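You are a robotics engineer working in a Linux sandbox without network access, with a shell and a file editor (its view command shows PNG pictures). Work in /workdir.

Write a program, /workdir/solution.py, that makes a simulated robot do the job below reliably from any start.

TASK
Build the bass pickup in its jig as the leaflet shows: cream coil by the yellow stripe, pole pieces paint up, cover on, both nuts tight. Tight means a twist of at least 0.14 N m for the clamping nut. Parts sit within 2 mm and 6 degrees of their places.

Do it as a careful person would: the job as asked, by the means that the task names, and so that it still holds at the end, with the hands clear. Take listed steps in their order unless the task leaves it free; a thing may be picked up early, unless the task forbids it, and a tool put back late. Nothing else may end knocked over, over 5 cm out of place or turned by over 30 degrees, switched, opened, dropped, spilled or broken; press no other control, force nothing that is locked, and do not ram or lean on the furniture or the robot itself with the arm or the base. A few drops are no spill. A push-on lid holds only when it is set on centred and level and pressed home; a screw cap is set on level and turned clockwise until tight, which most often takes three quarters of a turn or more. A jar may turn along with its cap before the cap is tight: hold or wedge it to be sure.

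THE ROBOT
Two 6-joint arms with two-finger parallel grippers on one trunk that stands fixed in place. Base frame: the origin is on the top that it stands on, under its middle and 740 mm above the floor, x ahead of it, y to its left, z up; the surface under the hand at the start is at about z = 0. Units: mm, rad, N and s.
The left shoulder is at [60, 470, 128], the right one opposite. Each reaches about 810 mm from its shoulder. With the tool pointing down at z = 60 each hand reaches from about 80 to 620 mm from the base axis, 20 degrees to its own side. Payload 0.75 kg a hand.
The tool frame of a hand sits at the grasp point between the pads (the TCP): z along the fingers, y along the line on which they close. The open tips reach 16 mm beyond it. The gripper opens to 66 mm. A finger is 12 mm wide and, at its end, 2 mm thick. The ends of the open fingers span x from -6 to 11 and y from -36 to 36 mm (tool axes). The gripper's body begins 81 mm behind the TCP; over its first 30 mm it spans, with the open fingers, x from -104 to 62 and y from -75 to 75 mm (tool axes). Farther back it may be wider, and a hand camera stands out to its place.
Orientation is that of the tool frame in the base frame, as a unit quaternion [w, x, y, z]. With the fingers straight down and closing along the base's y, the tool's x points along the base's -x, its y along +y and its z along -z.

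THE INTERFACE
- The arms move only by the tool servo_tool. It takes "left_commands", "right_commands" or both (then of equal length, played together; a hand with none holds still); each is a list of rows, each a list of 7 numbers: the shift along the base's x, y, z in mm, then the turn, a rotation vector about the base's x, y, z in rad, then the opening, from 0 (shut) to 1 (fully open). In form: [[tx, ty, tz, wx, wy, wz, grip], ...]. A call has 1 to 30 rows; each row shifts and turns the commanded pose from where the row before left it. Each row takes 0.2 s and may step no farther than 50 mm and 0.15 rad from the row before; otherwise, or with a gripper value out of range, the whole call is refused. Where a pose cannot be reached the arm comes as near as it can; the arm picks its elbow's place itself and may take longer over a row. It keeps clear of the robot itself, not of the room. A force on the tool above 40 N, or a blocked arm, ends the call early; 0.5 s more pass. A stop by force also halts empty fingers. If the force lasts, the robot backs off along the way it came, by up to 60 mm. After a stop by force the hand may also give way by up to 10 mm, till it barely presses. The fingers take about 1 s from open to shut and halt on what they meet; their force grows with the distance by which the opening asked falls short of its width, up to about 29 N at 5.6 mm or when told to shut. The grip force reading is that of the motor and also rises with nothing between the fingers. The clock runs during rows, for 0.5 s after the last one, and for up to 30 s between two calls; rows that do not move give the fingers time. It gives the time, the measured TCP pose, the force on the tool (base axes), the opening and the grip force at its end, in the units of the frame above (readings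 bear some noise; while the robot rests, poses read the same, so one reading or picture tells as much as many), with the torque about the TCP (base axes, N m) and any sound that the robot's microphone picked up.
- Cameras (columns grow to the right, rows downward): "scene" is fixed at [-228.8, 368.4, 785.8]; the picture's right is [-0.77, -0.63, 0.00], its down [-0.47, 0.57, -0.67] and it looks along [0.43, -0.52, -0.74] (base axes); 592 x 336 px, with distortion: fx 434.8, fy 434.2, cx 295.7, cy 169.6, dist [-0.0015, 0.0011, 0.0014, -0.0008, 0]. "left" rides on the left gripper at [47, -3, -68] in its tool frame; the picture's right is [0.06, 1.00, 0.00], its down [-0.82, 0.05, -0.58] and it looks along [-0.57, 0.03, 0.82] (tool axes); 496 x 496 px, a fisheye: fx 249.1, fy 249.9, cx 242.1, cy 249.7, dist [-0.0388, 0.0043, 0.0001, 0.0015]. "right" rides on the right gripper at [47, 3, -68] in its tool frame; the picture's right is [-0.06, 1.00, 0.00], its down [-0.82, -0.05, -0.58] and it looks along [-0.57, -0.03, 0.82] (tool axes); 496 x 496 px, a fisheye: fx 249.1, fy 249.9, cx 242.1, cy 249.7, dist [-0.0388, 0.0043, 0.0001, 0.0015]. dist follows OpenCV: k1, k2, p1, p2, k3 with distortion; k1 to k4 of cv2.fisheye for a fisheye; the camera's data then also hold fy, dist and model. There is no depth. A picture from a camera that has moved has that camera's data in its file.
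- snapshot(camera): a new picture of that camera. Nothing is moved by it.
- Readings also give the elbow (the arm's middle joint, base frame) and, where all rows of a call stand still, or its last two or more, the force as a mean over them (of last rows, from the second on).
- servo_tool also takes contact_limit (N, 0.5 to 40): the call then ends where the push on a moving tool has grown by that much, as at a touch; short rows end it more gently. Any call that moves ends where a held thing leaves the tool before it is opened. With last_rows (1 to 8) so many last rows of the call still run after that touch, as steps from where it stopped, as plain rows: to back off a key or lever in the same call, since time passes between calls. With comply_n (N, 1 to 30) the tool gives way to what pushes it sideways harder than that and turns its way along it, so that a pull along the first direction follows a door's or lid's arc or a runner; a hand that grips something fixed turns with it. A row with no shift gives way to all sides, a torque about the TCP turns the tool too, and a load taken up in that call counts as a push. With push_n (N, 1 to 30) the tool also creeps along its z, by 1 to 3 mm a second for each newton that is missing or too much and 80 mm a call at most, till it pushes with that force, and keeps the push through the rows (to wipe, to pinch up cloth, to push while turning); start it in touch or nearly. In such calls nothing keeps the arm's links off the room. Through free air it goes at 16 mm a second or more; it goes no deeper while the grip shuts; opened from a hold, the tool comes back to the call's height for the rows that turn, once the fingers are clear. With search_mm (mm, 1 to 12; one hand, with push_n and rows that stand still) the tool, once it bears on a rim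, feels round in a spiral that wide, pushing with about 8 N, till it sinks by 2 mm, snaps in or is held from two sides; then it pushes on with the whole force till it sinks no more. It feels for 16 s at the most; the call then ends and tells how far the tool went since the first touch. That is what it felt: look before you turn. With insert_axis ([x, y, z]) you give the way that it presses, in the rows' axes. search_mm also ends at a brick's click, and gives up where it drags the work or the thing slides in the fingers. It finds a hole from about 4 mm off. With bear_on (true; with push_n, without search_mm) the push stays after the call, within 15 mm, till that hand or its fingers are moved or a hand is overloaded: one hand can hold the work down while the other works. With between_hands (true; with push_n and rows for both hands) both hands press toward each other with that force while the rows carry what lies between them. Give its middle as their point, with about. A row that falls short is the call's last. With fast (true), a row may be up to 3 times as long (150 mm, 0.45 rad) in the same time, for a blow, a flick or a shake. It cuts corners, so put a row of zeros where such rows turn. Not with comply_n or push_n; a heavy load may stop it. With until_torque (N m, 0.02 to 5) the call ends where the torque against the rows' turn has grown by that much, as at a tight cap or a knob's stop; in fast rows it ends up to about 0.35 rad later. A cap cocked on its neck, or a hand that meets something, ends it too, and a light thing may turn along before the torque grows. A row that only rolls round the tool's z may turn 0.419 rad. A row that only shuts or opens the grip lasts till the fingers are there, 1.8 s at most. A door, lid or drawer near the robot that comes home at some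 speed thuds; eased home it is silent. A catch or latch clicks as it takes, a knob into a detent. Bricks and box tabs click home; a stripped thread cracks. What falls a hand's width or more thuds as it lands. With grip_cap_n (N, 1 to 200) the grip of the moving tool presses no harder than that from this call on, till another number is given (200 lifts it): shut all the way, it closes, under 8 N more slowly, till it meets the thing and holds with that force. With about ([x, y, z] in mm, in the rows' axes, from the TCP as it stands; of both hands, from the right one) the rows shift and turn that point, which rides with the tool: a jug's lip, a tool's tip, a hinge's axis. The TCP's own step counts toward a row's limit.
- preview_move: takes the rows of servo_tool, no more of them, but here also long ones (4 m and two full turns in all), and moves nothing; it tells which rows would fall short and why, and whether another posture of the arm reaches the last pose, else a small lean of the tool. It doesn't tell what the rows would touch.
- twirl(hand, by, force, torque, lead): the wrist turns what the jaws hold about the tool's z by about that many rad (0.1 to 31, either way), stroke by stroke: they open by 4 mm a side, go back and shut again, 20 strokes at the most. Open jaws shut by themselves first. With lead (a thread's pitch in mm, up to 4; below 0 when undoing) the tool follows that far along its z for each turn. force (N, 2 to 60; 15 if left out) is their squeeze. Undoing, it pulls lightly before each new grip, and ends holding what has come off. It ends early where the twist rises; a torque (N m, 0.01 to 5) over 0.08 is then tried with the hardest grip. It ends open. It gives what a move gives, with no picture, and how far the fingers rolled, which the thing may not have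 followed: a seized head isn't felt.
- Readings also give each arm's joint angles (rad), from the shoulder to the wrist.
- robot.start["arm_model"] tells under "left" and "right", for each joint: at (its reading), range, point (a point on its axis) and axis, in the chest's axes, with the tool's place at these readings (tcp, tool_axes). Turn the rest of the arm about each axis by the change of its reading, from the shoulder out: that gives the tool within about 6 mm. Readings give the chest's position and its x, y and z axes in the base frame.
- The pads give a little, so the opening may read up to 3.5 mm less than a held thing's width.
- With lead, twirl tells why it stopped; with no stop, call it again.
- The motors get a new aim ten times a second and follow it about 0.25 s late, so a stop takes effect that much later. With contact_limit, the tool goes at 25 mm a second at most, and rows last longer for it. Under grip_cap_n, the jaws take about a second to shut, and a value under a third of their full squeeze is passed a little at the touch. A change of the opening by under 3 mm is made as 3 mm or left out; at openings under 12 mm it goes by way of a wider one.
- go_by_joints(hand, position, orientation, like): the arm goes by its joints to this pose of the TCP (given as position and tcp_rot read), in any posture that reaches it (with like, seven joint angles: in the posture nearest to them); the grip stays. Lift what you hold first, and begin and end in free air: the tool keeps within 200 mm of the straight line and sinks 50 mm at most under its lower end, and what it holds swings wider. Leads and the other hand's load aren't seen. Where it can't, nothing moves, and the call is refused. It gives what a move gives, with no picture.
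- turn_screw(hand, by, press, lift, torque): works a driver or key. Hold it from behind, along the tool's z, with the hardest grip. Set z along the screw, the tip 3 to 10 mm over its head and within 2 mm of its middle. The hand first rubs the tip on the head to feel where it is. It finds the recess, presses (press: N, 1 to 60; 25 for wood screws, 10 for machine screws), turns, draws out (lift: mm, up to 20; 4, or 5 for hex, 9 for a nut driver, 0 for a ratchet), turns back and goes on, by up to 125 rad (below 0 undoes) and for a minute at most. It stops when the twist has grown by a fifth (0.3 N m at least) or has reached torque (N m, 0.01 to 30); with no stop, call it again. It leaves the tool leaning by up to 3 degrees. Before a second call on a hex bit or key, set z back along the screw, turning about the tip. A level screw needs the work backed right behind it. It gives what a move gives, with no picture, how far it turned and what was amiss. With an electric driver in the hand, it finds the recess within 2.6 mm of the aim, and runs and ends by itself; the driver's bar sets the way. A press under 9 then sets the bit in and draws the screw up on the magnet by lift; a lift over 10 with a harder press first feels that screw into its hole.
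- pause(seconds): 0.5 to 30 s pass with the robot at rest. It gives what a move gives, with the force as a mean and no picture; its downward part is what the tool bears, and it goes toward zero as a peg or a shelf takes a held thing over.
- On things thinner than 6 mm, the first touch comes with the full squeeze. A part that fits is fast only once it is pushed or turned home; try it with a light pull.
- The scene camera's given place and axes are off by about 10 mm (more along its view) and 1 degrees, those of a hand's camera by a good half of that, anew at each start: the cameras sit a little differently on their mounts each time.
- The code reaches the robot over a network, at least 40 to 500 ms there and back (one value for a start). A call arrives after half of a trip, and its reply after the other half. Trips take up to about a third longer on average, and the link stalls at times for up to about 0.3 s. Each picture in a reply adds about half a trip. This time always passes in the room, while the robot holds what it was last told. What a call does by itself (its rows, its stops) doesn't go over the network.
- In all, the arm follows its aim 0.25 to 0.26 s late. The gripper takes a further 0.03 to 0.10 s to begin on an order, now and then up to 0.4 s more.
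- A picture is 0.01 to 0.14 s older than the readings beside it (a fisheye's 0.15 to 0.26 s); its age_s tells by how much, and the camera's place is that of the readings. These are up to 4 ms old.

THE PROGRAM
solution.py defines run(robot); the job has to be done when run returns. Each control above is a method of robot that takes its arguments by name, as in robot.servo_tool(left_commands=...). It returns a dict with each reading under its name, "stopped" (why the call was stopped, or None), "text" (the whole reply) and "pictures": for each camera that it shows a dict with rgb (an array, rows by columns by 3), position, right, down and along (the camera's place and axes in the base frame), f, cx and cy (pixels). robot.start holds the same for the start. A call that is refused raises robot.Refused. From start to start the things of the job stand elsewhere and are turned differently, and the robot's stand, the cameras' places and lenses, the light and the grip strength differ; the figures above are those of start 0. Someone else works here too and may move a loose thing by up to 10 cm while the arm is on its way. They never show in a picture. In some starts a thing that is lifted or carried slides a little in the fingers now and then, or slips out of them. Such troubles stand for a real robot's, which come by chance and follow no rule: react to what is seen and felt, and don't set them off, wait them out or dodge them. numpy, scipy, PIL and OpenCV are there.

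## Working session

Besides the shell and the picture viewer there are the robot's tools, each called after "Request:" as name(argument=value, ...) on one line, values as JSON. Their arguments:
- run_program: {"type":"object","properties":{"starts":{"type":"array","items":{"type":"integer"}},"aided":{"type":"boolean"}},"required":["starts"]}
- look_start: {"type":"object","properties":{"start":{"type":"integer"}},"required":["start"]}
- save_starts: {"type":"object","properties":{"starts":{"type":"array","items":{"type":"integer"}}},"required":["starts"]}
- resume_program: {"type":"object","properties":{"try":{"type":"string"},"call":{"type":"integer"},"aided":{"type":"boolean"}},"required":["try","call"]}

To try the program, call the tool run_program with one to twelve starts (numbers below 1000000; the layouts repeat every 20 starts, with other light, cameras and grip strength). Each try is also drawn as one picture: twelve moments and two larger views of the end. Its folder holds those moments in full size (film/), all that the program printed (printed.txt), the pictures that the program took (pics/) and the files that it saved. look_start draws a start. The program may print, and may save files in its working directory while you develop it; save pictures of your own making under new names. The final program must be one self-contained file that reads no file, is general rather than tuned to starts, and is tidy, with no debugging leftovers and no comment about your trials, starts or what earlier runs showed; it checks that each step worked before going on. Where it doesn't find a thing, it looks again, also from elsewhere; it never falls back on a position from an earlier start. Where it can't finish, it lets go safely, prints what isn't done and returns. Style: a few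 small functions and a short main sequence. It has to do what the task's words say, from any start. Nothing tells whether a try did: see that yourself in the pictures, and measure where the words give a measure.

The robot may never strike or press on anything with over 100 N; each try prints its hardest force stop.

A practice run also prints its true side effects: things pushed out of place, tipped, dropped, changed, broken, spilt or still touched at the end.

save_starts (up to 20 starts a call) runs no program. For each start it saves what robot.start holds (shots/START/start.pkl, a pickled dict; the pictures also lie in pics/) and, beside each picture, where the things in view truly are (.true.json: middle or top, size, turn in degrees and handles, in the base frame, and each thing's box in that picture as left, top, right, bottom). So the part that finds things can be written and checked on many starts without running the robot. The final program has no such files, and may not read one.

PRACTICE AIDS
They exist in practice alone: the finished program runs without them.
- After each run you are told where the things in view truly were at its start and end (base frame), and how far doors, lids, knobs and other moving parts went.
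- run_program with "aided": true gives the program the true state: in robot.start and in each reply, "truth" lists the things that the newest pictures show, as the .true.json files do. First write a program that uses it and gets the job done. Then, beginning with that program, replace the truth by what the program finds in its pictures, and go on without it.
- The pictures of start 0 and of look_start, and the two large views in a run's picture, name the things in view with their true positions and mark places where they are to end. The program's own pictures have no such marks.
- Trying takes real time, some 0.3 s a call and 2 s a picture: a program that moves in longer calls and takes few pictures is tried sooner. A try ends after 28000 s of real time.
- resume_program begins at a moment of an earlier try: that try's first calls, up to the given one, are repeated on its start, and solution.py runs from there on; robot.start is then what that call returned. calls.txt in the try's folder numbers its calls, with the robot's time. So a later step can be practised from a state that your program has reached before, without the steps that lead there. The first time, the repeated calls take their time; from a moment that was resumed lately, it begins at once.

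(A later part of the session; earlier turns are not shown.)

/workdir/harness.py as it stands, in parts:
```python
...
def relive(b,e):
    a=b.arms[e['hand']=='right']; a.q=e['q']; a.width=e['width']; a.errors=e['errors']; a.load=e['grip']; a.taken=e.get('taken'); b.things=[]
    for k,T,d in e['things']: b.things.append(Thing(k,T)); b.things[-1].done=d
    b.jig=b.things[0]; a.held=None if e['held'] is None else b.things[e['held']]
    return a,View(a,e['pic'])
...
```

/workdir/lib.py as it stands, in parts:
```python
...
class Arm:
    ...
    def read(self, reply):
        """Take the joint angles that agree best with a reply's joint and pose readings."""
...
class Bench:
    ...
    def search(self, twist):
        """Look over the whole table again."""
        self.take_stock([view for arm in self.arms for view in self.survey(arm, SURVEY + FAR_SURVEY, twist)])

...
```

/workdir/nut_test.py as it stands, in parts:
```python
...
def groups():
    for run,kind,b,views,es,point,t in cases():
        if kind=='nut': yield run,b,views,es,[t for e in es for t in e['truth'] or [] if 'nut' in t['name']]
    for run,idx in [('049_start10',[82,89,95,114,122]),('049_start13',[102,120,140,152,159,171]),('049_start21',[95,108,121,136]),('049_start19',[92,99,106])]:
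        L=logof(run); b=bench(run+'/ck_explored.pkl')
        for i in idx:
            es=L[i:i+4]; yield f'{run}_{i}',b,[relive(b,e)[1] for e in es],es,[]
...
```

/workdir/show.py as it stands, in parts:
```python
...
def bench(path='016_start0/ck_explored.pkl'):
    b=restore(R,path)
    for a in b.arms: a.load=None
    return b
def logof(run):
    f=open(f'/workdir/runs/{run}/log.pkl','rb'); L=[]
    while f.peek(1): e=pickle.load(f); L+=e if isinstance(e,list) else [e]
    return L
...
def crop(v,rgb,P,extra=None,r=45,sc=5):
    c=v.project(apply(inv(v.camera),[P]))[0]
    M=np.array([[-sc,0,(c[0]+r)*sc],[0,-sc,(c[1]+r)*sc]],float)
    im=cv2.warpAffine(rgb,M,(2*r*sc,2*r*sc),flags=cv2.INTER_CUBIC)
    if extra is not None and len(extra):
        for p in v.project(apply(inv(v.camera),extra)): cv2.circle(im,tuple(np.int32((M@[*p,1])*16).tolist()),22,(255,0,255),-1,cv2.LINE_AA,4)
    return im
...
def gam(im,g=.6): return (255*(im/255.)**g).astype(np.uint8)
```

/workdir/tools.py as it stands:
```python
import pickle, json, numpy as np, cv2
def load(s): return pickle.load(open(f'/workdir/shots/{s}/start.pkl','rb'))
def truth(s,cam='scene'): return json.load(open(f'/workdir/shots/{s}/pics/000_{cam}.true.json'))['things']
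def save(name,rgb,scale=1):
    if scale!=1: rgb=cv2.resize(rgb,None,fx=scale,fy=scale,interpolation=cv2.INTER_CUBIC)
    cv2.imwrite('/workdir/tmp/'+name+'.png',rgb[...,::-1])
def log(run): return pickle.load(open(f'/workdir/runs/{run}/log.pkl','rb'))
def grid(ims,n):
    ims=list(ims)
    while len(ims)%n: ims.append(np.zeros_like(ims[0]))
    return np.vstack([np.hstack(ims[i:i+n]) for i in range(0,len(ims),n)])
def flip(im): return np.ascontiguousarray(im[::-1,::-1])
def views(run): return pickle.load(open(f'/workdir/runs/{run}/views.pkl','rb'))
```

```bash
cd /workdir && cat src/d_vision.py src/e_finding.py
```

```text
# -------------------------------------------------------------------- vision


def camera_pose(picture):
    return axes_pose([picture["right"], picture["down"], picture["along"]], picture["position"])


class View:
    """A hand camera's picture, with the posture in which it was taken."""

    def __init__(self, arm, picture):
        self.arm, self.q, self.width = arm, arm.q, arm.width
        self.focal, self.centre = np.array([picture["f"], picture["fy"]]), np.array([picture["cx"], picture["cy"]])
        self.lens = np.r_[picture["dist"][::-1], 1]
        self.image = cv2.GaussianBlur(picture["rgb"].astype(np.float32), (0, 0), 0.7)
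        self.rim = cv2.circle(np.zeros(self.image.shape[:2], np.uint8), self.centre.astype(int).tolist(), 265, 1, -1) > 0
        self.update()

    def update(self):
        """Place the camera by the arm's present calibration and mask out the fingers."""
        self.tool = self.arm.true_pose(self.q)
        self.camera = self.tool @ self.arm.mount()
        pieces = [piece for side in BOTH for slices in [finger_slices(self.width, side, 13)]
                  for piece in np.concatenate([slices[1:], slices[:-1]], 1)]
        fingers = self.silhouette(pieces, inv(self.arm.mount()))
        self.usable = self.rim & (cv2.dilate(fingers.astype(np.uint8), np.ones((5, 5), np.uint8)) == 0)

    def project(self, points):
        across = np.hypot(points[..., 0], points[..., 1]) + 1e-9
        angle = np.arctan2(across, points[..., 2])
        return points[..., :2] * (angle * np.polyval(self.lens, angle ** 2) / across)[..., None] * self.focal + self.centre

    def ground(self, pixels, z):
        """Where the pixels' rays meet the level z."""
        flat = (pixels - self.centre) / self.focal
        bent = angle = np.linalg.norm(flat, axis=-1) + 1e-9
        for _ in range(6):
            angle = bent / np.polyval(self.lens, angle ** 2)
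        rays = np.c_[flat * (np.sin(angle) / bent)[:, None], np.cos(angle)] @ self.camera[:3, :3].T
        return self.camera[:3, 3] + rays * ((z - self.camera[2, 3]) / np.minimum(rays[:, 2], -1e-3))[:, None]

    def sample(self, pixels, image=None):
        pixels = np.asarray(pixels, np.float32).reshape(len(pixels), -1, 2)
        image = self.image if image is None else image.astype(np.float32)
        return cv2.remap(image, pixels[..., 0], pixels[..., 1], cv2.INTER_LINEAR)

    def silhouette(self, solids, T):
        mask = np.zeros(self.rim.shape, np.uint8)
        for corners in solids:
            cv2.fillConvexPoly(mask, cv2.convexHull(np.int32(self.project(apply(T, corners)) * 8)), 1, shift=3)
        return mask > 0

    def tints(self):
        """Log red and blue over green, and log brightness, each against the mat's."""
        light = np.log(self.image + 8)
        tints = np.dstack([light[..., 0] - light[..., 1], light[..., 2] - light[..., 1], light.mean(2)])
        green = self.usable & (tints[..., 0] < -0.08) & (tints[..., 1] < -0.1)
        return np.moveaxis(tints - np.median(tints[green if green.any() else self.rim], 0), 2, 0)

    def match(self, shape, T, reach, others):
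        """For each visible edge point, the nearest strong edge across it within reach (pixels)."""
        eye = inv(T)[:3, 3]
        points, tangents = shape.edges(eye)
        pixels = self.project(apply(T, points))
        shown = ~shape.hides(eye, points) & (self.sample(pixels, self.usable)[:, 0] > 0.99)
        for other, place in others:
            shown &= ~other.hides(inv(place)[:3, 3], apply(inv(place) @ T, points), 0.7)
        if shown.sum() < 10:
            return None
        points, pixels = points[shown], pixels[shown]
        along = unit(self.project(apply(T, points + 0.1 * tangents[shown])) - pixels)
        across, steps = along[:, ::-1] * [-1, 1], np.arange(-reach - 1, reach + 1.1, 0.5)
        line = pixels[:, None] + steps[:, None] * across[:, None]
        profile = sum(self.sample(line + offset * along[:, None]) for offset in (-0.8, 0, 0.8)) / 3
        slope = np.linalg.norm(profile[:, 2:] - profile[:, :-2], axis=-1)
        before, middle, after, steps = slope[:, :-2], slope[:, 1:-1], slope[:, 2:], steps[2:-2]
        merit = ((middle >= after) & (middle > before)) * np.minimum(middle, 25) * np.exp(-(steps / reach) ** 2)
        best = np.arange(len(points)), merit.argmax(1)
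        bend = np.minimum(before[best] - 2 * middle[best] + after[best], -1e-6)
        offset = steps[best[1]] + 0.5 * np.clip(0.5 * (before[best] - after[best]) / bend, -1, 1)
        return points, pixels + offset[:, None] * across, across, np.clip((middle[best] - 2) / 8, 0, 1) * (merit[best] > 0)

    def misses(self, T, points, pixels, across, strength):
        """How far matched edge points miss their edges, how that changes with the pose, and how sure each match is."""
        seen = apply(T, points)
        error = ((self.project(seen) - pixels) * across).sum(1)
        slope = ((self.project(seen[:, None] + 1e-3 * T[:3, :3].T) - pixels[:, None]) * across[:, None]).sum(2)
        slope = (slope - error[:, None]) / 1e-3
        return error, np.c_[slope, np.cross(points, slope)], strength

    def fit(self, shape, start, play, reaches=(8, 5, 3, 2, 2), others=(), partners=()):
        """Fit a shape's pose in the camera frame to the edges in this picture and in those of the partner views.

        play is how far (mm, rad; in the shape's frame) it may be from start. others hide it."""
        T, prior = start, np.diag(1 / np.square(play))
        frames = {view: inv(view.camera) @ self.camera for view in (self, *partners)}
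        for reach in reaches:
            matches = {view: view.match(shape, frame @ T, reach, [(other, frame @ place) for other, place in others])
                       for view, frame in frames.items()}
            if matches[self] is None:
                return Fit(start, np.float64(0), 0, np.diag(np.square(play)))
            for power in (1, 1, 2):
                error, J, strength = map(np.concatenate, zip(*(view.misses(frames[view] @ T, *found)
                                                               for view, found in matches.items() if found)))
                weight = strength / (1 + (4 * error / reach) ** 2) ** power
                H = J.T @ (J * weight[:, None]) + prior
                T = T @ motion(-np.linalg.solve(H, J.T @ (weight * error) + prior @ between(np.eye(4), inv(start) @ T)))
        good = (strength > 0.2) & (np.abs(error) < 0.8)
        return Fit(T, good.mean(), good.sum(), np.linalg.inv(H))


Fit = collections.namedtuple("Fit", "pose score count spread")


# ------------------------------------------------- finding things, calibrating

KINDS = {"cream": "coil", "black": "coil", "red": "pole", "blue": "pole"}
ROUND = ("pole", "nut")
REST_HEIGHT = {"jig": 0, "rack": 0, "plate": 14, "coil": 0, ON_EDGE: 0, "cover": 0}
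# How far a pose may be off, in mm and rad along and about its own axes.
FREE = [15, 15, 15, 0.1, 0.1, 0.2]
ON_TABLE, ASKEW = [8, 8, 0.8, 0.005, 0.005, 0.2], [8, 8, 4, 0.08, 0.12, 0.2]
STANDING, LYING = [4, 4, 0.6, 0.004, 0.004, 0.001], [0.4, 4, 4, 0.2, 0.005, 0.001]
TUMBLED, NUDGED = [4, 4, 4, 0.3, 0.3, 0.001], [1, 1, 1, 0.01, 0.01, 0.01]
ERROR_SIZES = np.r_[np.radians([1, 0.7, 0.7, 2, 2, 1.5, 0.15]), 7, 7, 7, np.radians([0.7] * 3)]

Sight = collections.namedtuple("Sight", "view name fit")


class Thing:
    def __init__(self, kind, place, name=None):
        self.kind, self.pose, self.name = kind, place, name or KINDS.get(kind, kind)
        self.shape, self.done = SHAPES[self.name], False

    @property
    def middle(self):
        return apply(self.pose, self.shape.size * Z / 2)

    @property
    def top(self):
        return apply(self.pose, self.shape.corners)[:, 2].max()

    @property
    def upright(self):
        return self.pose[2, 2] > 0.7 and self.name != ON_EDGE

    def covers(self, point, margin):
        """Whether a point lies over or under the thing."""
        return self.shape.distance(apply(inv(self.pose), [[*point[:2], self.pose[2, 3] + 1]]))[0] < margin

    def same(self, other):
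        return other.kind == self.kind and self.covers(other.middle, 3)


def blobs(mask, least):
    """The pixels (column, row) of each connected patch."""
    count, labels, stats, _ = cv2.connectedComponentsWithStats(mask.astype(np.uint8))
    return [np.argwhere(labels == label)[:, ::-1] for label in range(1, count) if stats[label, 4] >= least]


def colour_masks(view):
    red, blue, light = view.tints()
    grey = (red > 0.14) & (red < 0.4) & (blue > -0.06)
    brass = np.uint8((blue < np.clip(0.55 * light, -0.55, -0.22)) & (red > 0.15))
    brass = cv2.morphologyEx(cv2.medianBlur(brass, 3), cv2.MORPH_CLOSE, np.ones((5, 5), np.uint8)) > 0
    masks = {"any": np.hypot(red, blue) > 0.17, "teal": (blue > 0.1) & (blue < 0.35) & (red < -0.05),
             "red": (red > 0.58) & (blue > -0.15), "blue": (blue > 0.34) & (red < 0.15), "nut": brass,
             "bare": (np.hypot(red, blue) > 0.12) | (light < -0.3), "copper": (red > 0.55) & (blue < -0.05) & (blue > -0.5),
             "rack": (red > 0.35) & (red < 0.52) & (blue > -0.25) & (blue < 0) & (light > -0.1),
             "plate": (red > 0.14) & ((blue < -0.25) | (light > 0.6)), "cover": grey & (light > 0),
             "cream": grey & (light > 0) & ((blue < 0.14) | (light > 0.75)), "black": grey & (light < 0)}
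    return {name: mask & view.usable for name, mask in masks.items()}


def sight_fingers(view):
    """Where the fingers are in the camera frame, which shows how the camera is mounted."""
    shape, usable, view.usable = finger_edges(view.width), view.usable, view.rim
    grey = view.image.mean(2)
    strength = cv2.GaussianBlur(np.minimum(np.hypot(*np.gradient(grey)), 10) * (cv2.erode(grey, np.ones((5, 5))) < 70), (0, 0), 1.5)
    start = inv(view.arm.nominal_mount)
    offsets = np.array(list(itertools.product(np.arange(-16, 16.1, 1.6), repeat=3)))
    merit = view.sample(view.project(apply(start, shape.points[::2]) + offsets[:, None]), strength).sum(1)
    fits = [view.fit(shape, shift(*offset) @ start, [8, 8, 8, 0.015, 0.015, 0.015]) for offset in offsets[np.argsort(-merit)[:30]]]
    view.usable = usable
    return Sight(view, "fingers", max(fits, key=lambda fit: fit.count))


def sight_flat(view, name, mask, play):
    """Fits of a flat-lying shape to those patches of the mask that have about its size."""
    shape, z, sights = SHAPES[name], REST_HEIGHT[name], []
    size = shape.size
    for pixels in blobs(mask, 120):
        middle, sides, angle = cv2.minAreaRect(np.float32(view.ground(pixels, z + size[2] * 0.6)[:, :2]))
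        if not (0.75 < max(sides) / size[1] < 1.3 and -10 < min(sides) - size[0] < 10 + size[2]):
            continue
        start = inv(view.camera) @ shift(*middle, z) @ turn(Z, angle + 90 * (sides[0] > sides[1]))
        fit = max((view.fit(shape, start @ turn(Z, spin) @ shift(x, y), play, (10, 6, 4, 2, 2))
                   for spin in ((0, 180) if name == "jig" else (0,)) for x, y in ((0, 0), (5, 0), (-5, 0), (0, 8), (0, -8))),
                  key=lambda fit: fit.count)
        if fit.score > 0.72 and fit.count > 0.55 * len(shape.points):
            sights.append(Sight(view, name, fit))
    return sights


def calibrate(arms, jig, sights):
    """Fit both arms' errors and the jig's place to all sights. The jig stays put, and all else lies level."""
    weights = []
    for _, name, fit in sights:
        noise = {"fingers": [0.02] * 3 + [1e-4] * 3, "jig": [0.3] * 3 + [1e-3] * 3}.get(name, [99, 99, 0.4, 1e-3, 1e-3, 9])
        weights.append(np.linalg.cholesky(np.linalg.inv(fit.spread + np.diag(np.square(noise)))).T)

    def misses(x):
        errors, result = dict(zip(arms, x[3:].reshape(-1, 13) * ERROR_SIZES)), [x[3:]]
        cameras = {view: view.arm.true_pose(view.q, errors[view.arm]) @ view.arm.mount(errors[view.arm])
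                   for view in {sight.view for sight in sights}}
        for (view, name, fit), weight in zip(sights, weights):
            seen = (view.arm.mount(errors[view.arm]) if name == "fingers" else cameras[view]) @ fit.pose
            known = (np.eye(4) if name == "fingers" else shift(*x[:2]) @ turn(Z, x[2]) if name == "jig"
                     else levelled(seen, REST_HEIGHT[name]))
            result.append(weight @ between(np.eye(4), inv(seen) @ known))
        return np.concatenate(result)

    start = np.concatenate([jig.pose[:2, 3], [heading(jig.pose[:3, 0])]] + [arm.errors / ERROR_SIZES for arm in arms])
    x = least_squares(misses, start, loss="soft_l1", f_scale=2, ftol=1e-4, max_nfev=25).x
    jig.pose = shift(*x[:2]) @ turn(Z, x[2])
    for arm, errors in zip(arms, x[3:].reshape(-1, 13)):
        arm.errors = errors * ERROR_SIZES
    return misses(x)


COUNTS = {"red": 4, "blue": 4, "nut": 2}
PITS = {"rack": RACK_FLOOR, "coil": 0}
COLOURED = {"pole": (SHAPES["pole"].solids()[1:], 15 * Z), "nut": (SHAPES["nut"].solids(), 18 * Z)}


def lying(name, angle, rise=0):
    """A pole or a nut on its side, with its middle over the origin and its top end toward the angle, raised by so many degrees."""
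    radius, _, length = SHAPES[name].drums[-1]
    return shift(z=min(radius, 10.8) - rise / 12) @ turn(Z, angle) @ turn(Y, 90 - rise) @ shift(z=-length / 2)


def rolled_level(place):
    """A round thing's pose, rolled about its axis till its y is level and its x points down."""
    return place @ turn(Z, heading(-place[2, :2]))


def level(things, point):
    """The height of the surface under a point."""
    return max([0] + [thing.pose[2, 3] + high[2] for thing in things for low, high in thing.shape.boxes
                      if (np.abs(apply(inv(thing.pose), point)[:2]) < high[:2]).all()])


def attitudes(name, flat):
    """The ways in which a pole or a nut can rest, each with the height of the surface there and how odd it is."""
    ways = [np.eye(4), shift(z=SHAPES[name].size[2]) @ turn(X, 180)]
    ways += [lying(name, angle, rise) for angle in range(0, 360, 20) for rise in {"pole": [0], "nut": [0, 15.5]}[name]]
    levels = {0} | {round(thing.pose[2, 3] + high[2]) for thing in flat for _, high in thing.shape.boxes}
    pits = {(round(thing.pose[2, 3] + PITS[thing.name]), round(thing.top)) for thing in flat if thing.name in PITS and name == "pole"}
    return ([(shift(z=z) @ way, z, 0.12 * (z > 0) + 0.05 * (way[2, 2] < -0.9)) for z in levels for way in ways]
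            + [(shift(z=floor), rim, 0) for floor, rim in pits])


def play_of(name, place):
    if name in ROUND:
        return STANDING if abs(place[2, 2]) > 0.9 else LYING
    return ON_TABLE if place[2, 2] > 0.9995 else np.multiply(ASKEW, [1, 1, 1, 1, 0.02 if name == ON_EDGE else 1, 1])


def overlap(view, masks, kind, place):
    """How well a pole or a nut at this place agrees with a view's colours; None if it is out of sight."""
    name, T = KINDS.get(kind, kind), inv(view.camera) @ place
    outlines = [view.project(apply(T, corners)) for corners in COLOURED[name][0]]
    low, high = np.int32(np.vstack(outlines).min(0)) - 4, np.int32(np.vstack(outlines).max(0)) + 6
    window = np.s_[low[1]:high[1], low[0]:high[0]]
    if low.min() < 0 or high.max() > len(view.rim) or (high - low).max() < 16:
        return None
    mask, usable, drawn = masks[kind][window], view.usable[window], np.zeros((high - low)[::-1], np.uint8)
    for outline in outlines:
        cv2.fillConvexPoly(drawn, cv2.convexHull(np.int32((outline - low) * 8)), 1, shift=3)
    if usable[drawn > 0].mean() < 0.8:
        return None
    bare = view.sample(view.project(apply(T, np.linspace(2 * Z, 7 * Z, 4))), masks["bare"]).mean()
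    return (mask & (drawn > 0)).sum() / (mask | (drawn > 0) & usable).sum() * (0.75 + 0.25 * bare)


def tumble(place, pivot, merit):
    """The pose near this one with the greatest merit. Found by random descent."""
    random, best = np.random.default_rng(0), (merit(place), place)
    for size in np.geomspace(1, 0.15, 200):
        place = best[1] @ pivot @ motion(size * random.normal(size=6) * [3, 3, 3, 0.4, 0.4, 0]) @ inv(pivot)
        best = max(best, (merit(place), place), key=lambda choice: choice[0])
    return best[1]


def agreement(views, masks, kind, place):
    """How well a pole or a nut at this place agrees with the colours in the views that show it best."""
    scores = [overlap(view, masks[view], kind, place) for view in views]
    scores = sorted((score for score in scores if score is not None), reverse=True)
    count = max(2, round(0.6 * len(scores)))
    return sum(scores[:count]) / count


def explain(view, pixel, views, masks, kind, flat):
    """The place of a pole or a nut that best explains a patch of colour at this pixel, with a score."""
    name, merit = KINDS.get(kind, kind), functools.partial(agreement, views, masks, kind)
    shape, centre, rests = SHAPES[name], COLOURED[name][1], attitudes(name, flat)
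    middles = {z: view.ground(pixel, z)[0] for z in {apply(rest, centre)[2].round() for rest, _, _ in rests}}
    levels = {z: level(flat, middle) for z, middle in middles.items()}
    places = [(shift(*(middles[z] - apply(rest, centre))[:2]) @ rest, odd) for rest, surface, odd in rests
              for z in [apply(rest, centre)[2].round()] if abs(levels[z] - surface) < 1.5]
    ranked = sorted(((merit(place) - odd, place, odd) for place, odd in places), key=lambda choice: -choice[0])
    starts = [(place, play_of(name, place), odd) for score, place, odd in ranked[:5] if score > 0.33]
    close = [other for other in views if other is not view and np.linalg.norm(other.camera[:3, 3] - view.ground(pixel, 12)) < 250]
    close, choices = close[:3] * (len(views) <= 4), []
    for place, _, _ in starts[:2] if len(close) > 1 else ():
        gaps = [thing.shape.distance(apply(inv(thing.pose) @ place, shape.corners)).min() for thing in flat]
        propped = abs(place[2, 2]) < 0.9 and min(gaps) < 1
        if propped or ranked[0][0] < 0.75:
            starts.append((tumble(place, shift(*centre), merit), TUMBLED, 0.05 if propped else 0.13))
    for place, play, odd in starts:
        place = view.camera @ view.fit(shape, inv(view.camera) @ place, play, (5, 3, 3, 2), partners=close).pose
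        sharp = np.mean([seer.fit(shape, inv(seer.camera) @ place, NUDGED, (3, 2)).score for seer in [view] + close])
        if apply(place, shape.corners)[:, 2].min() > -4 and (sharp > 0.42 or odd == 0):
            choices.append((merit(place) + 0.3 * sharp - odd, rolled_level(place)))
            log("   round", kind, odd, odd, merit(place), sharp, place)
    return max(choices, key=lambda choice: choice[0], default=(0, None))


def spot_small(views, masks, kind, ground, flat, known):
    """The poles of one colour, or the nuts, whose places agree with all views and are not known yet."""
    name, found = KINDS.get(kind, kind), [(np.inf, place) for place in known]
    width, centre = SHAPES[name].size[0], COLOURED[name][1]
    patches = [(view, pixels) for view in views for pixels in blobs(masks[view][kind], 12 if name == "pole" else 60)]
    for view, pixels in sorted(patches, key=lambda patch: -len(patch[1])) * (len(known) < COUNTS[kind]):
        pixel = pixels.mean(0)[None]
        spot = view.ground(pixel, 12)[0]
        area = len(pixels) * np.sum((spot - view.camera[:3, 3]) ** 2) / view.focal.prod()
        settled = [apply(place, centre) for score, place in found if score > 0.85]
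        if (area < {"pole": 400, "nut": 1500}[name] and ground.room(spot[None])[0] > 2
                and all(np.linalg.norm(view.ground(pixel, other[2])[0] - other) > width / 2 + 4 for other in settled)):
            score, place = explain(view, pixel, views, masks, kind, flat)
            rivals = [score > 0.63 and np.linalg.norm(apply(place - other, centre)) < 0.9 * width for _, other in found]
            if score > max([0.63] + [other for (other, _), rival in zip(found, rivals) if rival]):
                found = [choice for choice, rival in zip(found, rivals) if not rival] + [(score, place)]
    return [Thing(kind, place) for _, place in sorted(found, key=lambda choice: -choice[0])[len(known):COUNTS[kind]]]


def cover_paint(views, paints, name, ground, known):
    """Poses of a flat thing, the best first, at which it fills a patch of its paint in all views. Found by random descent."""
    low, high = SHAPES[name].boxes[0]
    half, random = (high - low) / 2, np.random.default_rng(0)
    grid = np.array(list(itertools.product((-1, 0, 1), np.linspace(-1, 1, 7), [0])))
    rim = grid[np.abs(grid).max(1) == 1]
    probes = np.vstack([grid * (half - 3), rim * half + 6 * np.trunc(rim)])
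    weights = np.r_[np.ones(len(grid)) / len(grid), -np.ones(len(rim)) / len(rim)]
    solids = [apply(thing.pose, corners) for thing in known for corners in thing.shape.solids()[thing.name == "jig":]]
    maps = {view: cv2.GaussianBlur(paints[view] * (2 - 0.7 * view.silhouette(solids, inv(view.camera))) - view.usable, (0, 0), 1.5)
            for view in views}
    seeds = np.vstack([view.ground(np.argwhere(paints[view][::3, ::3])[:, ::-1] * 3, 15) for view in views])
    seeds = seeds[(ground.room(seeds) > 0) & (np.hypot(seeds[:, 0] - 250, 0.7 * seeds[:, 1]) < 360)]
    cells = np.unique(np.round(seeds / 15), axis=0, return_index=True)[1]
    if len(cells) == 0:
        return []
    states = np.c_[seeds[random.choice(cells, 120)], random.uniform(0, 180, 120), np.zeros((120, 2))]
    for step in range(24):
        spread = np.array([20, 20, 8, 40, 5, 8]) * 0.88 ** step
        tries = states[:, None] + spread * random.normal(size=(len(states), 24, 6)) * (np.arange(24) > 0)[:, None]
        tries = np.clip(tries.reshape(-1, 6), [-999, -999, half[2], -999, -30, -45], [999, 999, 60, 999, 30, 45])
        turns = Rotation.from_euler("ZXY", tries[:, 3:], degrees=True).as_matrix()
        points = tries[:, None, :3] + probes @ turns.transpose(0, 2, 1)
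        scores = np.mean([view.sample(view.project(apply(inv(view.camera), points)), maps[view]) for view in views], 0) @ weights
        scores -= 0.001 * np.abs(tries[:, 4:]).sum(1)
        best = scores.reshape(-1, 24).argmax(1) + 24 * np.arange(len(states))
        best = best[np.argsort(-scores[best])][:max(len(best) * 4 // 5, 30)]
        states = tries[best]
    fresh = [all(np.linalg.norm(state[:2] - other[:2]) > 6 for other in states[:index]) for index, state in enumerate(states)]
    return [pose(turns[index], tries[index, :3]) for index in best[fresh][:4]]


def fit_views(views, name, middle, others):
    """Fit a shape, from a rough pose of its middle, to the four views that show it best. Gives their agreement and the pose."""
    def shown(view):
        points = apply(inv(view.camera) @ middle, shape.points)
        return view.sample(view.project(points), view.usable).mean() ** 2 / np.linalg.norm(points.mean(0))

    def fit(view, place, *options, partners=()):
        to_camera = inv(view.camera)
        return view.fit(shape, to_camera @ place, *options, [(other.shape, to_camera @ other.pose) for other in others], partners)

    def settle(start, play):
        if name == ON_EDGE:
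            start = start @ turn(Y, np.degrees(np.arctan2(start[2, 0], start[2, 2])))
        place = views[0].camera @ fit(views[0], start, play, (9, 6, 4, 3), partners=views[1:]).pose
        fits = [fit(view, place, NUDGED, (4, 2, 2)) for view in views]
        return np.mean(sorted(fit.score * (fit.count > 25) for fit in fits)[-3:]) * (place[2, 2] > 0.7), place

    shape, height = SHAPES[name], REST_HEIGHT[name]
    views, foot = sorted(views, key=shown, reverse=True)[:4], middle @ shift(z=-shape.size[2] / 2)
    flat, place = settle(levelled(foot, height), [8, 8, 0.05, 0.001, 0.001, 0.2])
    play = play_of(name, turn(X, 10))
    best = max((settle(start, play) for start in (foot, levelled(foot, foot[2, 3]))), key=lambda choice: choice[0])
    nudges = [nudge for way in BOTH for nudge in (shift(y=10 * way), shift(y=19 * way), shift(z=7 * way), turn(Y, 15 * way))]
    for nudge in nudges * 2:
        if 0.3 < best[0] < 0.9 and flat < 0.8:
            best = max(best, settle(best[1] @ nudge, play), key=lambda choice: choice[0])
    return max(best, (flat + 0.12, levelled(place, height)), key=lambda choice: choice[0])


def rough_poses(views, masks, kind, ground, known):
    """Where the middle of a flat thing may be: first by its outline on the bare mat, then by its paint."""
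    name, middles = KINDS.get(kind, kind), []
    sights = [sight for view in views for sight in sight_flat(view, name, masks[view]["any"], [8, 8, 2, 0.02, 0.02, 0.2])]
    for view, _, fit in sorted(sights, key=lambda sight: np.linalg.norm(sight.fit.pose[:3, 3]) / sight.fit.score ** 4):
        middle = view.camera @ fit.pose @ shift(z=SHAPES[name].size[2] / 2)
        if all(np.linalg.norm(middle - other) > 15 for other in middles):
            middles.append(middle)
            yield middle
    yield from cover_paint(views, {view: masks[view][kind] | masks[view]["copper"] & (name == "coil") for view in views}, name, ground, known)


def painted(views, masks, paint, thing):
    """The share of the views in which the middle of a thing's top has this colour."""
    face = apply(thing.pose, [(0, y, thing.shape.size[2]) for y in (-19, 0, 19)])
    shares = [[view.sample(view.project(apply(inv(view.camera), face)), mask).mean() for mask in (masks[view][paint], view.usable)]
              for view in views]
    coloured, usable = np.sum(shares, 0)
    return coloured / (usable + 0.1)


def spot_flat(views, masks, kind, ground, known):
    """The rack, the baseplate, a coil or the cover, however it lies: a list of one, or of none."""
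    name, best, found = KINDS.get(kind, kind), 0.66, []
    for form, paint in [(name, kind)] + [(ON_EDGE, "copper")] * (name == "coil"):
        for middle in rough_poses(views, masks, kind, ground, known):
            score, place = fit_views(views, form, middle, [thing for thing in known if thing.name != "stand"])
            thing = Thing(kind, place, form)
            inside = any(other.shape.distance(apply(inv(other.pose), [thing.middle]))[0] < -1 for other in known)
            log("   flat", kind, form, score, painted(views, masks, paint, thing), place[:3, 3], place)
            if score > best and painted(views, masks, paint, thing) > 0.2 and not inside:
                best, found = score, [thing]
            if best > 0.85:
                break
        if found:
            break
    return found


class Ground:
    """A map of what stands ahead of the robot and is too big to be a part: the leaflet and the mat's rim."""

    CELL, CORNER, SIZE = 4.0, np.array([180, -700]), (150, 350)

    def __init__(self):
        self.cells = np.c_[np.argwhere(np.ones(self.SIZE)) * self.CELL + self.CORNER, np.zeros(np.prod(self.SIZE))]
        self.open, self.distance = self.cells[:, 0] < 200, np.full(self.SIZE, 999.0)

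    def add(self, views, masks, things):
        for view in views:
            seen = apply(inv(view.camera), self.cells)
            bare = cv2.morphologyEx(np.uint8(view.usable & ~masks[view]["any"] & (view.tints()[2] > -0.8)),
                                    cv2.MORPH_OPEN, np.ones((7, 7), np.uint8))
            shown = view.sample(view.project(seen).reshape(*self.SIZE, 2), bare).ravel() > 0.9
            self.open |= shown & (np.linalg.norm(seen, axis=1) < 600)
        for thing in things:
            self.open |= thing.shape.distance(apply(inv(thing.pose), self.cells + thing.pose[2, 3] * Z)) < 14
        taken = cv2.morphologyEx(np.uint8(~self.open).reshape(self.SIZE), cv2.MORPH_OPEN,
                                 cv2.getStructuringElement(cv2.MORPH_ELLIPSE, (15, 15)))
        labels = cv2.connectedComponents(taken)[1]
        taken &= np.isin(labels, labels[-1])
        self.distance = self.CELL * (cv2.distanceTransform(1 - taken, cv2.DIST_L2, 5) - cv2.distanceTransform(taken, cv2.DIST_L2, 5))

    def room(self, points):
        """How far points lie from those things, which lean back as the leaflet does."""
        feet = points[:, :2] - 0.45 * points[:, 2:] * [1, 0]
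        index = np.int32(np.round((feet - self.CORNER) / self.CELL))
        inside = np.clip(index, 0, np.subtract(self.SIZE, 1))
        return self.distance[inside[:, 0], inside[:, 1]] + self.CELL * np.maximum(-index[:, 0], 0)
```

```bash
cd /workdir && cat > t.py <<'E'
from show import *
L=logof('053_start9'); b=bench('053_start9/ck_t434.pkl'); ims=[]
for i in (79,80,81,82,83,84,85,86):
    a,v=relive(b,L[i]); ims.append(gam(crop(v,L[i]['pic']['rgb'],np.array([139.7,20,48.]),r=60,sc=3),.7))
save('s',grid(ims,4))
E
python t.py; grep -v "round\|^ \[" runs/053_start9/log.txt | sed -n '/TROUBLE the pole does not/,$p' | head -40 | cut -c1-250
```

```text
TROUBLE the pole does not sit in its place
checkpoint t434 call 434
[85] [86] [87] [88] STOCK cover[298,222,10] nut~[260,-143,11] nut~[364,-275,11]
[89] [90] [91] [92] [93] [94] [95] [96] [97] [98] [99] [100] [101] [102]    flat cover cover 1.12 0.99 [298.23 222.17   0.  ] [[  1.    -0.09   0.   298.23]
STOCK cover[298,222,10] red[139,18,40] nut~[258,-142,11] nut~[364,-274,11]
[103] seated red 0.37 11 [-0.2  0.3 -1.2 -0.  -0.   0. ]
   off [0.16 0.33 1.2 ] jig 0.97 174 0.28
[104] seated red 0.50 20 [-0.2  0.2  1.9 -0.  -0.  -0. ]
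   off [0.19 0.17 1.86] jig 0.92 157 0.38
[105] seated red 0.31 11 [-0.1 -0.1 -0.   0.  -0.   0. ]
   off [0.13 0.06 0.04] jig 0.89 147 0.24
FETCH red left 13.0 [139.5   18.36  40.01] [-0.  0.  1.] to [139.72  27.74  30.  ] lean 0
[106] track red 0.53 20 [-1.   1.1  0.1 -0.  -0.   0. ]
   filled 0.71
[107] track red 0.42 16 [-0.1  0.2  0.  -0.   0.   0. ]
   filled 0.74
TROUBLE the fingers missed the pole
checkpoint t516 call 516
[108] [109] [110] [111] STOCK cover[298,222,10] nut~[258,-142,11] nut~[364,-274,11]
[112] [113] [114] [115] [116] [117] [118] [119] [120] [121] [122] [123] [124] [125]    flat cover cover 1.12 0.99 [298.43 221.67   0.  ] [[  1.    -0.09   0.   298.43]
STOCK cover[298,222,10] nut~[258,-141,11] nut~[363,-275,11]
[126] seated red 0.24 10 [ 0.1  0.1  1.9 -0.   0.  -0. ]
   off [0.11 0.12 1.87] jig 0.99 177 0.2
[127] seated red 0.57 23 [-0.6  0.3  1.2 -0.  -0.  -0. ]
   off [0.64 0.26 1.24] jig 0.94 161 0.33
[128] seated red 0.26 9 [ 0.4  0.5 -2.7 -0.   0.   0. ]
   off [0.45 0.51 2.72] jig 0.89 149 0.02
TROUBLE no red part is in sight
checkpoint t591 call 591
[129] [130] [131] [132] STOCK cover[298,222,10] nut~[258,-141,11] nut~[363,-275,11]
[133] [134] [135] [136] [137] [138] [139] [140] [141] [142] [143] [144] [145] [146]    flat cover cover 1.12 0.99 [297.85 222.13   0.  ] [[  1.    -0.09   0.   297.85]
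STOCK cover[298,222,10] nut~[258,-142,11] nut~[364,-276,11]
[147] seated red 0.36 15 [ 0.1 -0.2  2.4  0.   0.   0. ]
   off [0.13 0.16 2.37] jig 0.97 174 0.21
[148] seated red 0.53 21 [-0.7  0.2  0.9 -0.  -0.  -0. ]
   off [0.69 0.22 0.92] jig 0.93 159 0.35
[149] seated red 0.29 11 [ 0.4  0.3 -0.2 -0.   0.  -0. ]
   off [0.43 0.34 0.22] jig 0.88 146 0.06
TROUBLE no red part is in sight
checkpoint t663 call 663
```

View /workdir/tmp/s.png

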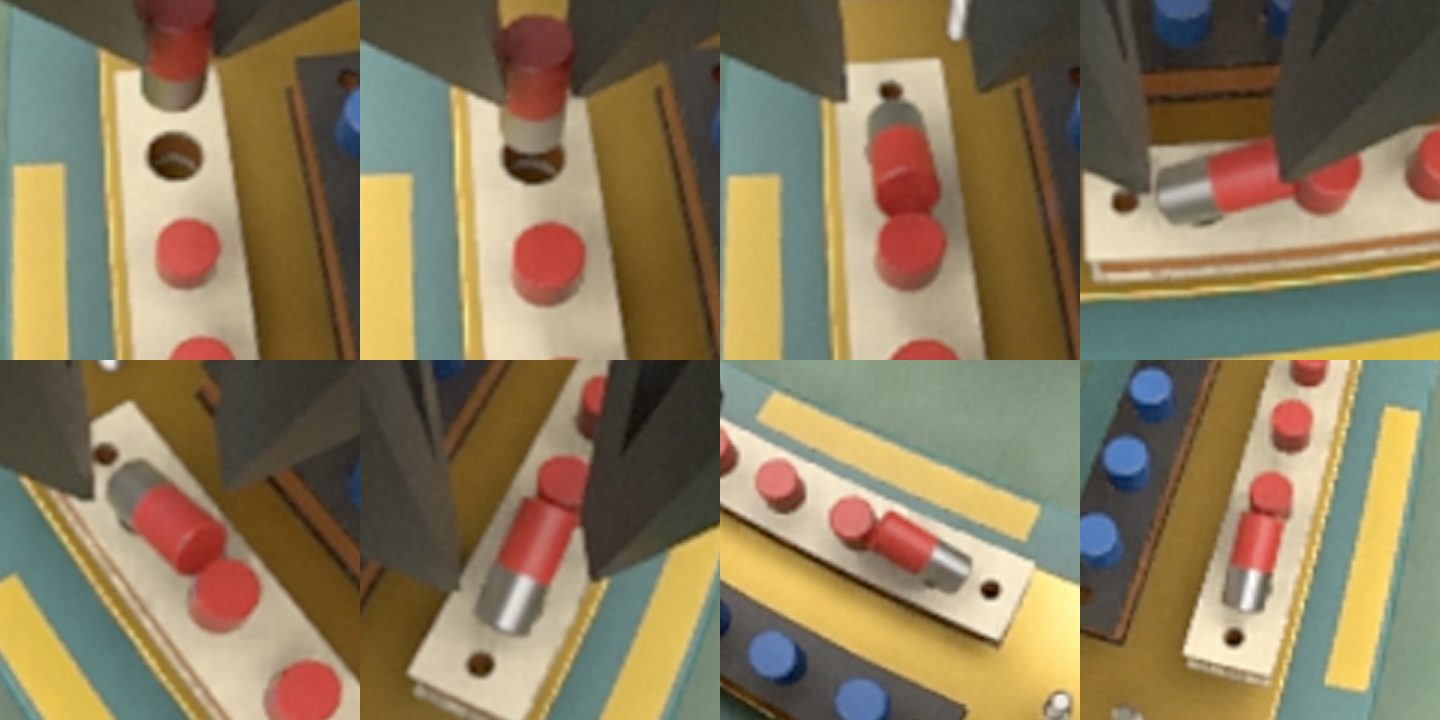

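```bash
cd /workdir && cat > dips.py <<'E'
import sys,glob,re,collections
C=collections.defaultdict(list)
for f in sorted(sum((glob.glob(f'runs/{r}*/log.txt') for r in sys.argv[1:]),[])):
    L=open(f).read().split('\n'); kind=None
    for i,l in enumerate(L):
        m=re.search(r'FETCH (\w+) (\w+) .* lean (\d+)',l)
        if m: kind,hand,lean=m.groups()
        if l.startswith('  dip'):
            n=0
            while L[i+1+n].startswith('  stir'): n+=1
            C['pole' if kind in('red','blue') else 'coil' if kind in('cream','black') else kind].append((n,lean,f.split('/')[1],i+1,L[i+1+n].startswith('  lower')))
for k,v in C.items():
    print(k,len(v),sorted(collections.Counter(n for n,*_ in v).items()))
    for x in v:
        if x[0]>=2: print('    ',x)
E
python dips.py 053
```

```text
plate 12 [(0, 8), (1, 3), (2, 1)]
     (2, '15', '053_start41', 306, True)
coil 24 [(0, 16), (1, 8)]
pole 99 [(0, 73), (1, 16), (3, 2), (4, 8)]
     (4, '0', '053_start10', 331, True)
     (4, '0', '053_start10', 409, False)
     (4, '0', '053_start10', 421, False)
     (3, '0', '053_start10', 433, True)
     (4, '0', '053_start13', 319, True)
     (4, '0', '053_start17', 492, True)
     (4, '0', '053_start9', 343, False)
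     (4, '0', '053_start9', 355, True)
     (4, '0', '053_start9', 377, True)
     (3, '10', '053_start9', 472, True)
cover 11 [(0, 9), (1, 2)]
nut 25 [(0, 20), (1, 2), (3, 1), (4, 2)]
     (4, '0', '053_start21', 647, False)
     (4, '0', '053_start21', 657, False)
     (3, '0', '053_start21', 667, True)
```

```bash
cd /workdir && sed -n 318,335p runs/053_start10/log.txt | cut -c1-200; echo; sed -n 396,442p runs/053_start10/log.txt | cut -c1-200; echo; sed -n 330,385p runs/053_start9/log.txt | cut -c1-200; echo; sed -n 635,675p runs/053_start21/log.txt | cut -c1-200
```

```text
checkpoint s3 call 194
FETCH blue right 5.9 [ 190.32 -289.3    10.  ] [-0.  0.  1.] to [185.23 -60.85  30.  ] lean 0
[42] track blue 0.83 71 [ 0.3 -1.2  0.  -0.  -0.   0. ]
   filled 0.92
[43] track blue 0.91 78 [ 0.3  0.1 -0.  -0.  -0.   0. ]
   filled 0.96
[44] load blue 0.70 60 [ 0.4  0.   0.  -0.   0.   0. ]
jig  0.82 152 [ 0.2  0.6 -0.6  0.2 -0.   0. ]
base black 0.86 64 [ 0.1  0.9  0.   0.  -0.   0.4]
[45] load blue 0.59 51 [ 0.4  0.   0.  -0.   0.   0. ]
jig  0.80 141 [ 0.1  0.7 -0.9  0.1 -0.   0.1]
base black 0.76 55 [0.2 1.2 0.  0.  0.  0.4]
  lined up 1 [0.2  0.13] 3.32
  dip [0.26 0.41 0.75] [-1.9 -4.3  8.2]
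  stir 1.5 [0.24 0.58 0.73] [-3.7 -8.9  6.6]
  stir 2.2 [0.29 0.9  0.73] [-2.2 -0.8 11.4]
  stir 2.9 [ 0.74 -0.16  0.5 ] [-1.7 -3.   8.1]
  stir 3.6 [ 1.1  -1.35 -3.34] [-0.5  2.   3.7]

checkpoint s7 call 309
FETCH red right 5.2 [   1.83 -238.21    9.93] [0. 0. 1.] to [152.23 -60.85  30.  ] lean 0
[62] track red 0.98 84 [-2.3 -1.9 -0.  -0.  -0.   0. ]
   filled 0.93
[63] track red 0.94 81 [ 0.1 -0.4 -0.1 -0.  -0.  -0. ]
   filled 0.96
[64] load red 0.58 50 [-0.1 -0.  -0.  -0.  -0.   0. ]
jig  0.76 129 [ 0.1  0.7  0.   0.1 -0.   0.1]
base cream 1.00 74 [ 0.4 -0.1  0.   0.   0.  -0. ]
[65] load red 0.53 46 [-0. -0.  0. -0. -0.  0.]
jig  0.73 122 [ 0.   0.6 -0.8  0.  -0.   0.2]
base cream 0.97 70 [ 0.6  0.3  0.   0.   0.  -0.1]
  lined up 3 [0.21 0.27] 3.7
  dip [0.05 0.23 1.55] [-2.3 -8.4 10. ]
  stir 1.5 [0.44 0.66 1.47] [-0.7 -2.4 11.3]
  stir 2.2 [0.9  0.96 1.4 ] [-1.4 -4.7  9.4]
  stir 2.9 [0.86 0.94 1.26] [-2.5 -7.3  8.2]
  stir 3.6 [0.19 0.18 0.99] [-4.5 -8.3  6.9]
[66] load red 0.56 48 [ 0.2  0.  -0.  -0.  -0.   0. ]
jig  0.76 134 [-0.1  0.6  0.3  0.  -0.   0.3]
base cream 0.99 75 [ 0.7  0.4  0.   0.   0.  -0.1]
[67] load red 0.53 46 [ 0.2  0.  -0.  -0.  -0.   0. ]
jig  0.73 122 [ 0.3  0.4 -0.5  0.  -0.   0.2]
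base cream 0.99 74 [ 0.8  0.7  0.   0.   0.  -0.2]
  lined up 1 [-0.28  0.08] 4.77
  dip [0.08 0.16 0.72] [-1.3 -2.9  9.5]
  stir 1.5 [0.11 0.5  0.83] [-2.1 -5.8  8.4]
  stir 2.2 [-0.05  1.01  0.65] [-1.4 -4.1  8.8]
  stir 2.9 [-0.15  0.93  0.73] [-1.2 -1.3  9.3]
  stir 3.6 [-0.87  0.86  0.67] [-2.5 -4.6  9.5]
[68] load red 0.55 47 [ 0.2  0.  -0.  -0.  -0.   0. ]
jig  0.80 138 [-0.1  0.5  0.4 -0.  -0.1  0.3]
base cream 0.97 72 [ 0.7  0.3 -0.  -0.   0.  -0.2]
[69] load red 0.57 49 [ 0.3  0.   0.  -0.  -0.  -0. ]
jig  0.72 120 [ 0.3  0.2 -0.6  0.  -0.   0.2]
base cream 0.99 74 [ 0.8  0.9  0.   0.   0.  -0.2]
  lined up 2 [-0.11  0.27] 3.98
  dip [0.11 0.45 0.72] [-2.1 -6.8  7.5]
  stir 1.5 [0.13 0.99 0.66] [-1.6 -5.3  8.6]
  stir 2.2 [0.31 0.8  0.61] [-1.8 -3.8  8.2]
  stir 2.9 [ 0.47 -1.01 -3.49] [-3.1 -5.9  1.2]
  lower 3.0 [-0.11  0.57  3.52]
  lower -2.5 [-0.03  0.58  0.51]
  lower -2.5 [-0.04  0.72  0.51]
[70] seated red 0.85 34 [ 1.   0.1  2.9 -0.   0.1  0. ]
   off [1.01 0.08 2.93] jig 0.81 131 0.85
checkpoint s8 call 366

checkpoint s3 call 198
FETCH blue right 5.2 [  34.96 -215.75    9.96] [0. 0. 1.] to [172.62 -10.35  30.  ] lean 0
[45] track blue 0.89 74 [-1.9 -1.6 -0.1 -0.  -0.   0. ]
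   filled 0.94
[46] track blue 0.95 79 [-0.3 -0.4  0.1 -0.   0.  -0. ]
   filled 0.94
[47] load blue 0.63 52 [-0.  0. -0. -0. -0. -0.]
jig  0.84 156 [ 0.1  0.6 -0.1  0.2 -0.1 -0. ]
base black 0.82 60 [ 0.3  0.9  0.   0.   0.  -0. ]
[48] load blue 0.47 39 [-0.1  0.  -0.  -0.  -0.  -0. ]
jig  0.84 153 [ 0.4  0.7 -0.1  0.2 -0.1 -0.1]
base black 0.62 45 [0.3 1.1 0.  0.  0.  0.3]
  lined up 0 [-0.13  0.  ] 4.17
  dip [0.2  0.14 1.8 ] [ -2.9 -11.7   6.5]
  stir 1.5 [0.44 0.69 1.49] [-1.  -0.2 11. ]
  stir 2.2 [0.5  0.07 0.82] [ 0.1 -0.1 10.3]
  stir 2.9 [ 0.21 -0.25 -0.06] [-1.8 -4.4  8. ]
  stir 3.6 [-0.09 -0.84 -0.94] [-2.4 -1.2  9.2]
[49] load blue 0.60 50 [ 1.1  0.  -0.  -0.  -0.  -0. ]
jig  0.83 157 [ 0.1  0.4  0.   0.1 -0.1  0. ]
base black 0.76 55 [0.2 0.9 0.  0.  0.  0.3]
[50] load blue 0.58 48 [ 1.2 -0.  -0.   0.  -0.  -0. ]
jig  0.82 146 [ 0.2  0.6  0.   0.2 -0.1 -0.1]
base black 0.79 58 [0.2 1.2 0.  0.  0.  0.1]
  lined up 2 [-0.18  0.09] 3.15
  dip [ 0.07  0.22 -1.02] [-1.7 -3.8  8.2]
  stir 1.5 [ 0.21 -0.02 -1.07] [ -3.1 -11.    4.4]
  stir 2.2 [ 0.42  0.09 -1.37] [-1.7 -4.3  7. ]
  stir 2.9 [ 0.48  0.27 -1.45] [-1.9 -2.7  3.6]
  stir 3.6 [ 0.96 -1.64 -5.55] [-2.6 -6.6  0.2]
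  lower 0.9 [-0.21  0.81  0.98]
  lower -2.5 [-0.06  0.72  0.35]
[51] seated blue 0.85 34 [ 0.5 -0.2  1.1  0.   0.   0. ]
   off [0.52 0.2  1.1 ] jig 0.83 156 0.87
checkpoint s4 call 238
FETCH blue right 5.3 [  16.57 -165.01    9.98] [-0.  0.  1.] to [172.67   8.65  30.  ] lean 0
[52] track blue 0.99 82 [-1.3 -1.6 -0.1 -0.  -0.  -0. ]
   filled 0.94
[53] track blue 0.95 79 [ 0.3 -0.3 -0.  -0.  -0.  -0. ]
   filled 0.97
[54] load blue 0.61 51 [-0. -0.  0.  0. -0.  0.]
jig  0.85 164 [-0.1  0.6 -0.3  0.1 -0.  -0. ]
base black 0.85 57 [ 0.9  0.1  0.   0.   0.  -0.1]
[55] load blue 0.45 37 [-0.1 -0.   0.   0.   0.  -0. ]
jig  0.83 142 [ 0.3  0.6  0.4  0.1 -0.1 -0.1]
base black 0.73 48 [0.7 0.1 0.  0.  0.  0.1]
  lined up 5 [0.27 0.25] 3.51
  dip [0.85 0.68 1.19] [-1.4 -7.9  6.2]
  stir 1.5 [0.83 0.84 1.14] [ -3.1 -10.1   4.9]
  stir 2.2 [0.28 0.32 0.56] [-2.6 -7.4  5.8]
  stir 2.9 [-0.51 -0.56 -0.05] [ -3.3 -11.4   4.9]
  stir 3.6 [ 0.33 -1.54 -4.47] [-1.8 -3.9  3.9]
  lower 2.0 [-0.87 -0.33  1.16]
  lower -2.5 [-0.63  0.05 -0.37]
[56] seated blue 0.95 36 [ 0.2 -0.3 -0.5  0.   0.   0. ]
   off [0.21 0.31 0.55] jig 0.84 157 0.86

  lower -1.1 [0.32 0.8  0.23]
  lower -4 [1.18 0.98 0.31]
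FETCH nut right 3.1 [ 411.65 -238.9    15.  ] [0. 0. 1.] to [271.41  10.02  38.  ] lean 0
[112] track nut 0.97 65 [-1.7 -1.2  0.3  0.   0.  -0. ]
   filled 0.94
[113] track nut 0.91 64 [ 0.   0.4  0.1  0.   0.  -0. ]
   filled 0.91
[114] load nut 0.95 40 [ 0.1 -0.   0.4  0.   0.5 -0. ]
jig  0.80 137 [ 0.7  0.6 -0.3 -0.  -0.  -0.1]
[115] load nut 0.95 40 [-0.2  0.   0.5 -0.   0.8 -0. ]
jig  0.75 120 [-0.1  0.2 -3.8  0.1  0.  -0.2]
  lined up 3 [-0.21 -0.03] 4.7
  dip [ 0.47  1.42 -1.99] [-0.9 -3.3  4.6]
  stir 1.5 [ 0.57  1.56 -1.92] [ -5.7 -11.2   0. ]
  stir 2.2 [ 0.51  1.45 -1.94] [-1.2 -0.9  2.3]
  stir 2.9 [ 0.36  1.38 -2.03] [3.9 9.4 8. ]
  stir 3.6 [ 0.51  1.41 -2.09] [0.5 5.3 6.5]
[116] load nut 0.31 13 [ 1.3 -0.  -0.4  0.  -0.  -0. ]
jig  0.79 137 [ 0.8  0.6 -0.3  0.  -0.  -0.1]
[117] load nut 0.31 13 [ 1.2 -0.  -0.2  0.   0.   0. ]
jig  0.77 123 [ 0.2  0.3 -4.2  0.1  0.1 -0.2]
  lined up 7 [-0.46  1.37] 8.81
  dip [-1.53  4.25  7.54] [-0.8  1.4 17.8]
  stir 1.5 [-2.46  5.14 -0.2 ] [ 0.3  6.2 14. ]
  stir 2.2 [-2.47  5.25 -0.26] [-3.1 -1.1 10.8]
  stir 2.9 [-2.45  5.41 -0.32] [-0.3  4.4 12.1]
  stir 3.6 [-2.62  5.1  -0.46] [-0.8  6.6 14. ]
[118] load nut 0.37 15 [ 0.5 -0.  -0.5  0.  -0.5 -0. ]
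jig  0.82 142 [ 0.7  0.6 -0.5 -0.  -0.  -0.1]
[119] load nut 0.35 15 [-0.9 -0.   0.1  0.   0.  -0. ]
jig  0.75 121 [-0.1  0.3 -4.2  0.1  0.1 -0.3]
  lined up 7 [ 0.75 -0.53] 3.02
  dip [ 2.61 -0.65 -1.36] [ 3.1  4.  11.7]
  stir 1.5 [ 3.29 -0.35 -2.3 ] [-0.6 -4.1  8.4]
  stir 2.2 [ 3.3  -0.47 -2.48] [-1.  -1.7 11.2]
  stir 2.9 [ 3.52 -0.38 -2.62] [ 0.4  0.3 11.6]
  lower -1.1 [0.42 0.35 4.14]
TROUBLE the nut would not go into its seat
checkpoint t747 call 747
[120] load nut 0.35 15 [-0.5  0.  -0.6 -0.  -0.2 -0. ]
  lower -0.9 [1.5  2.09 3.18]
```

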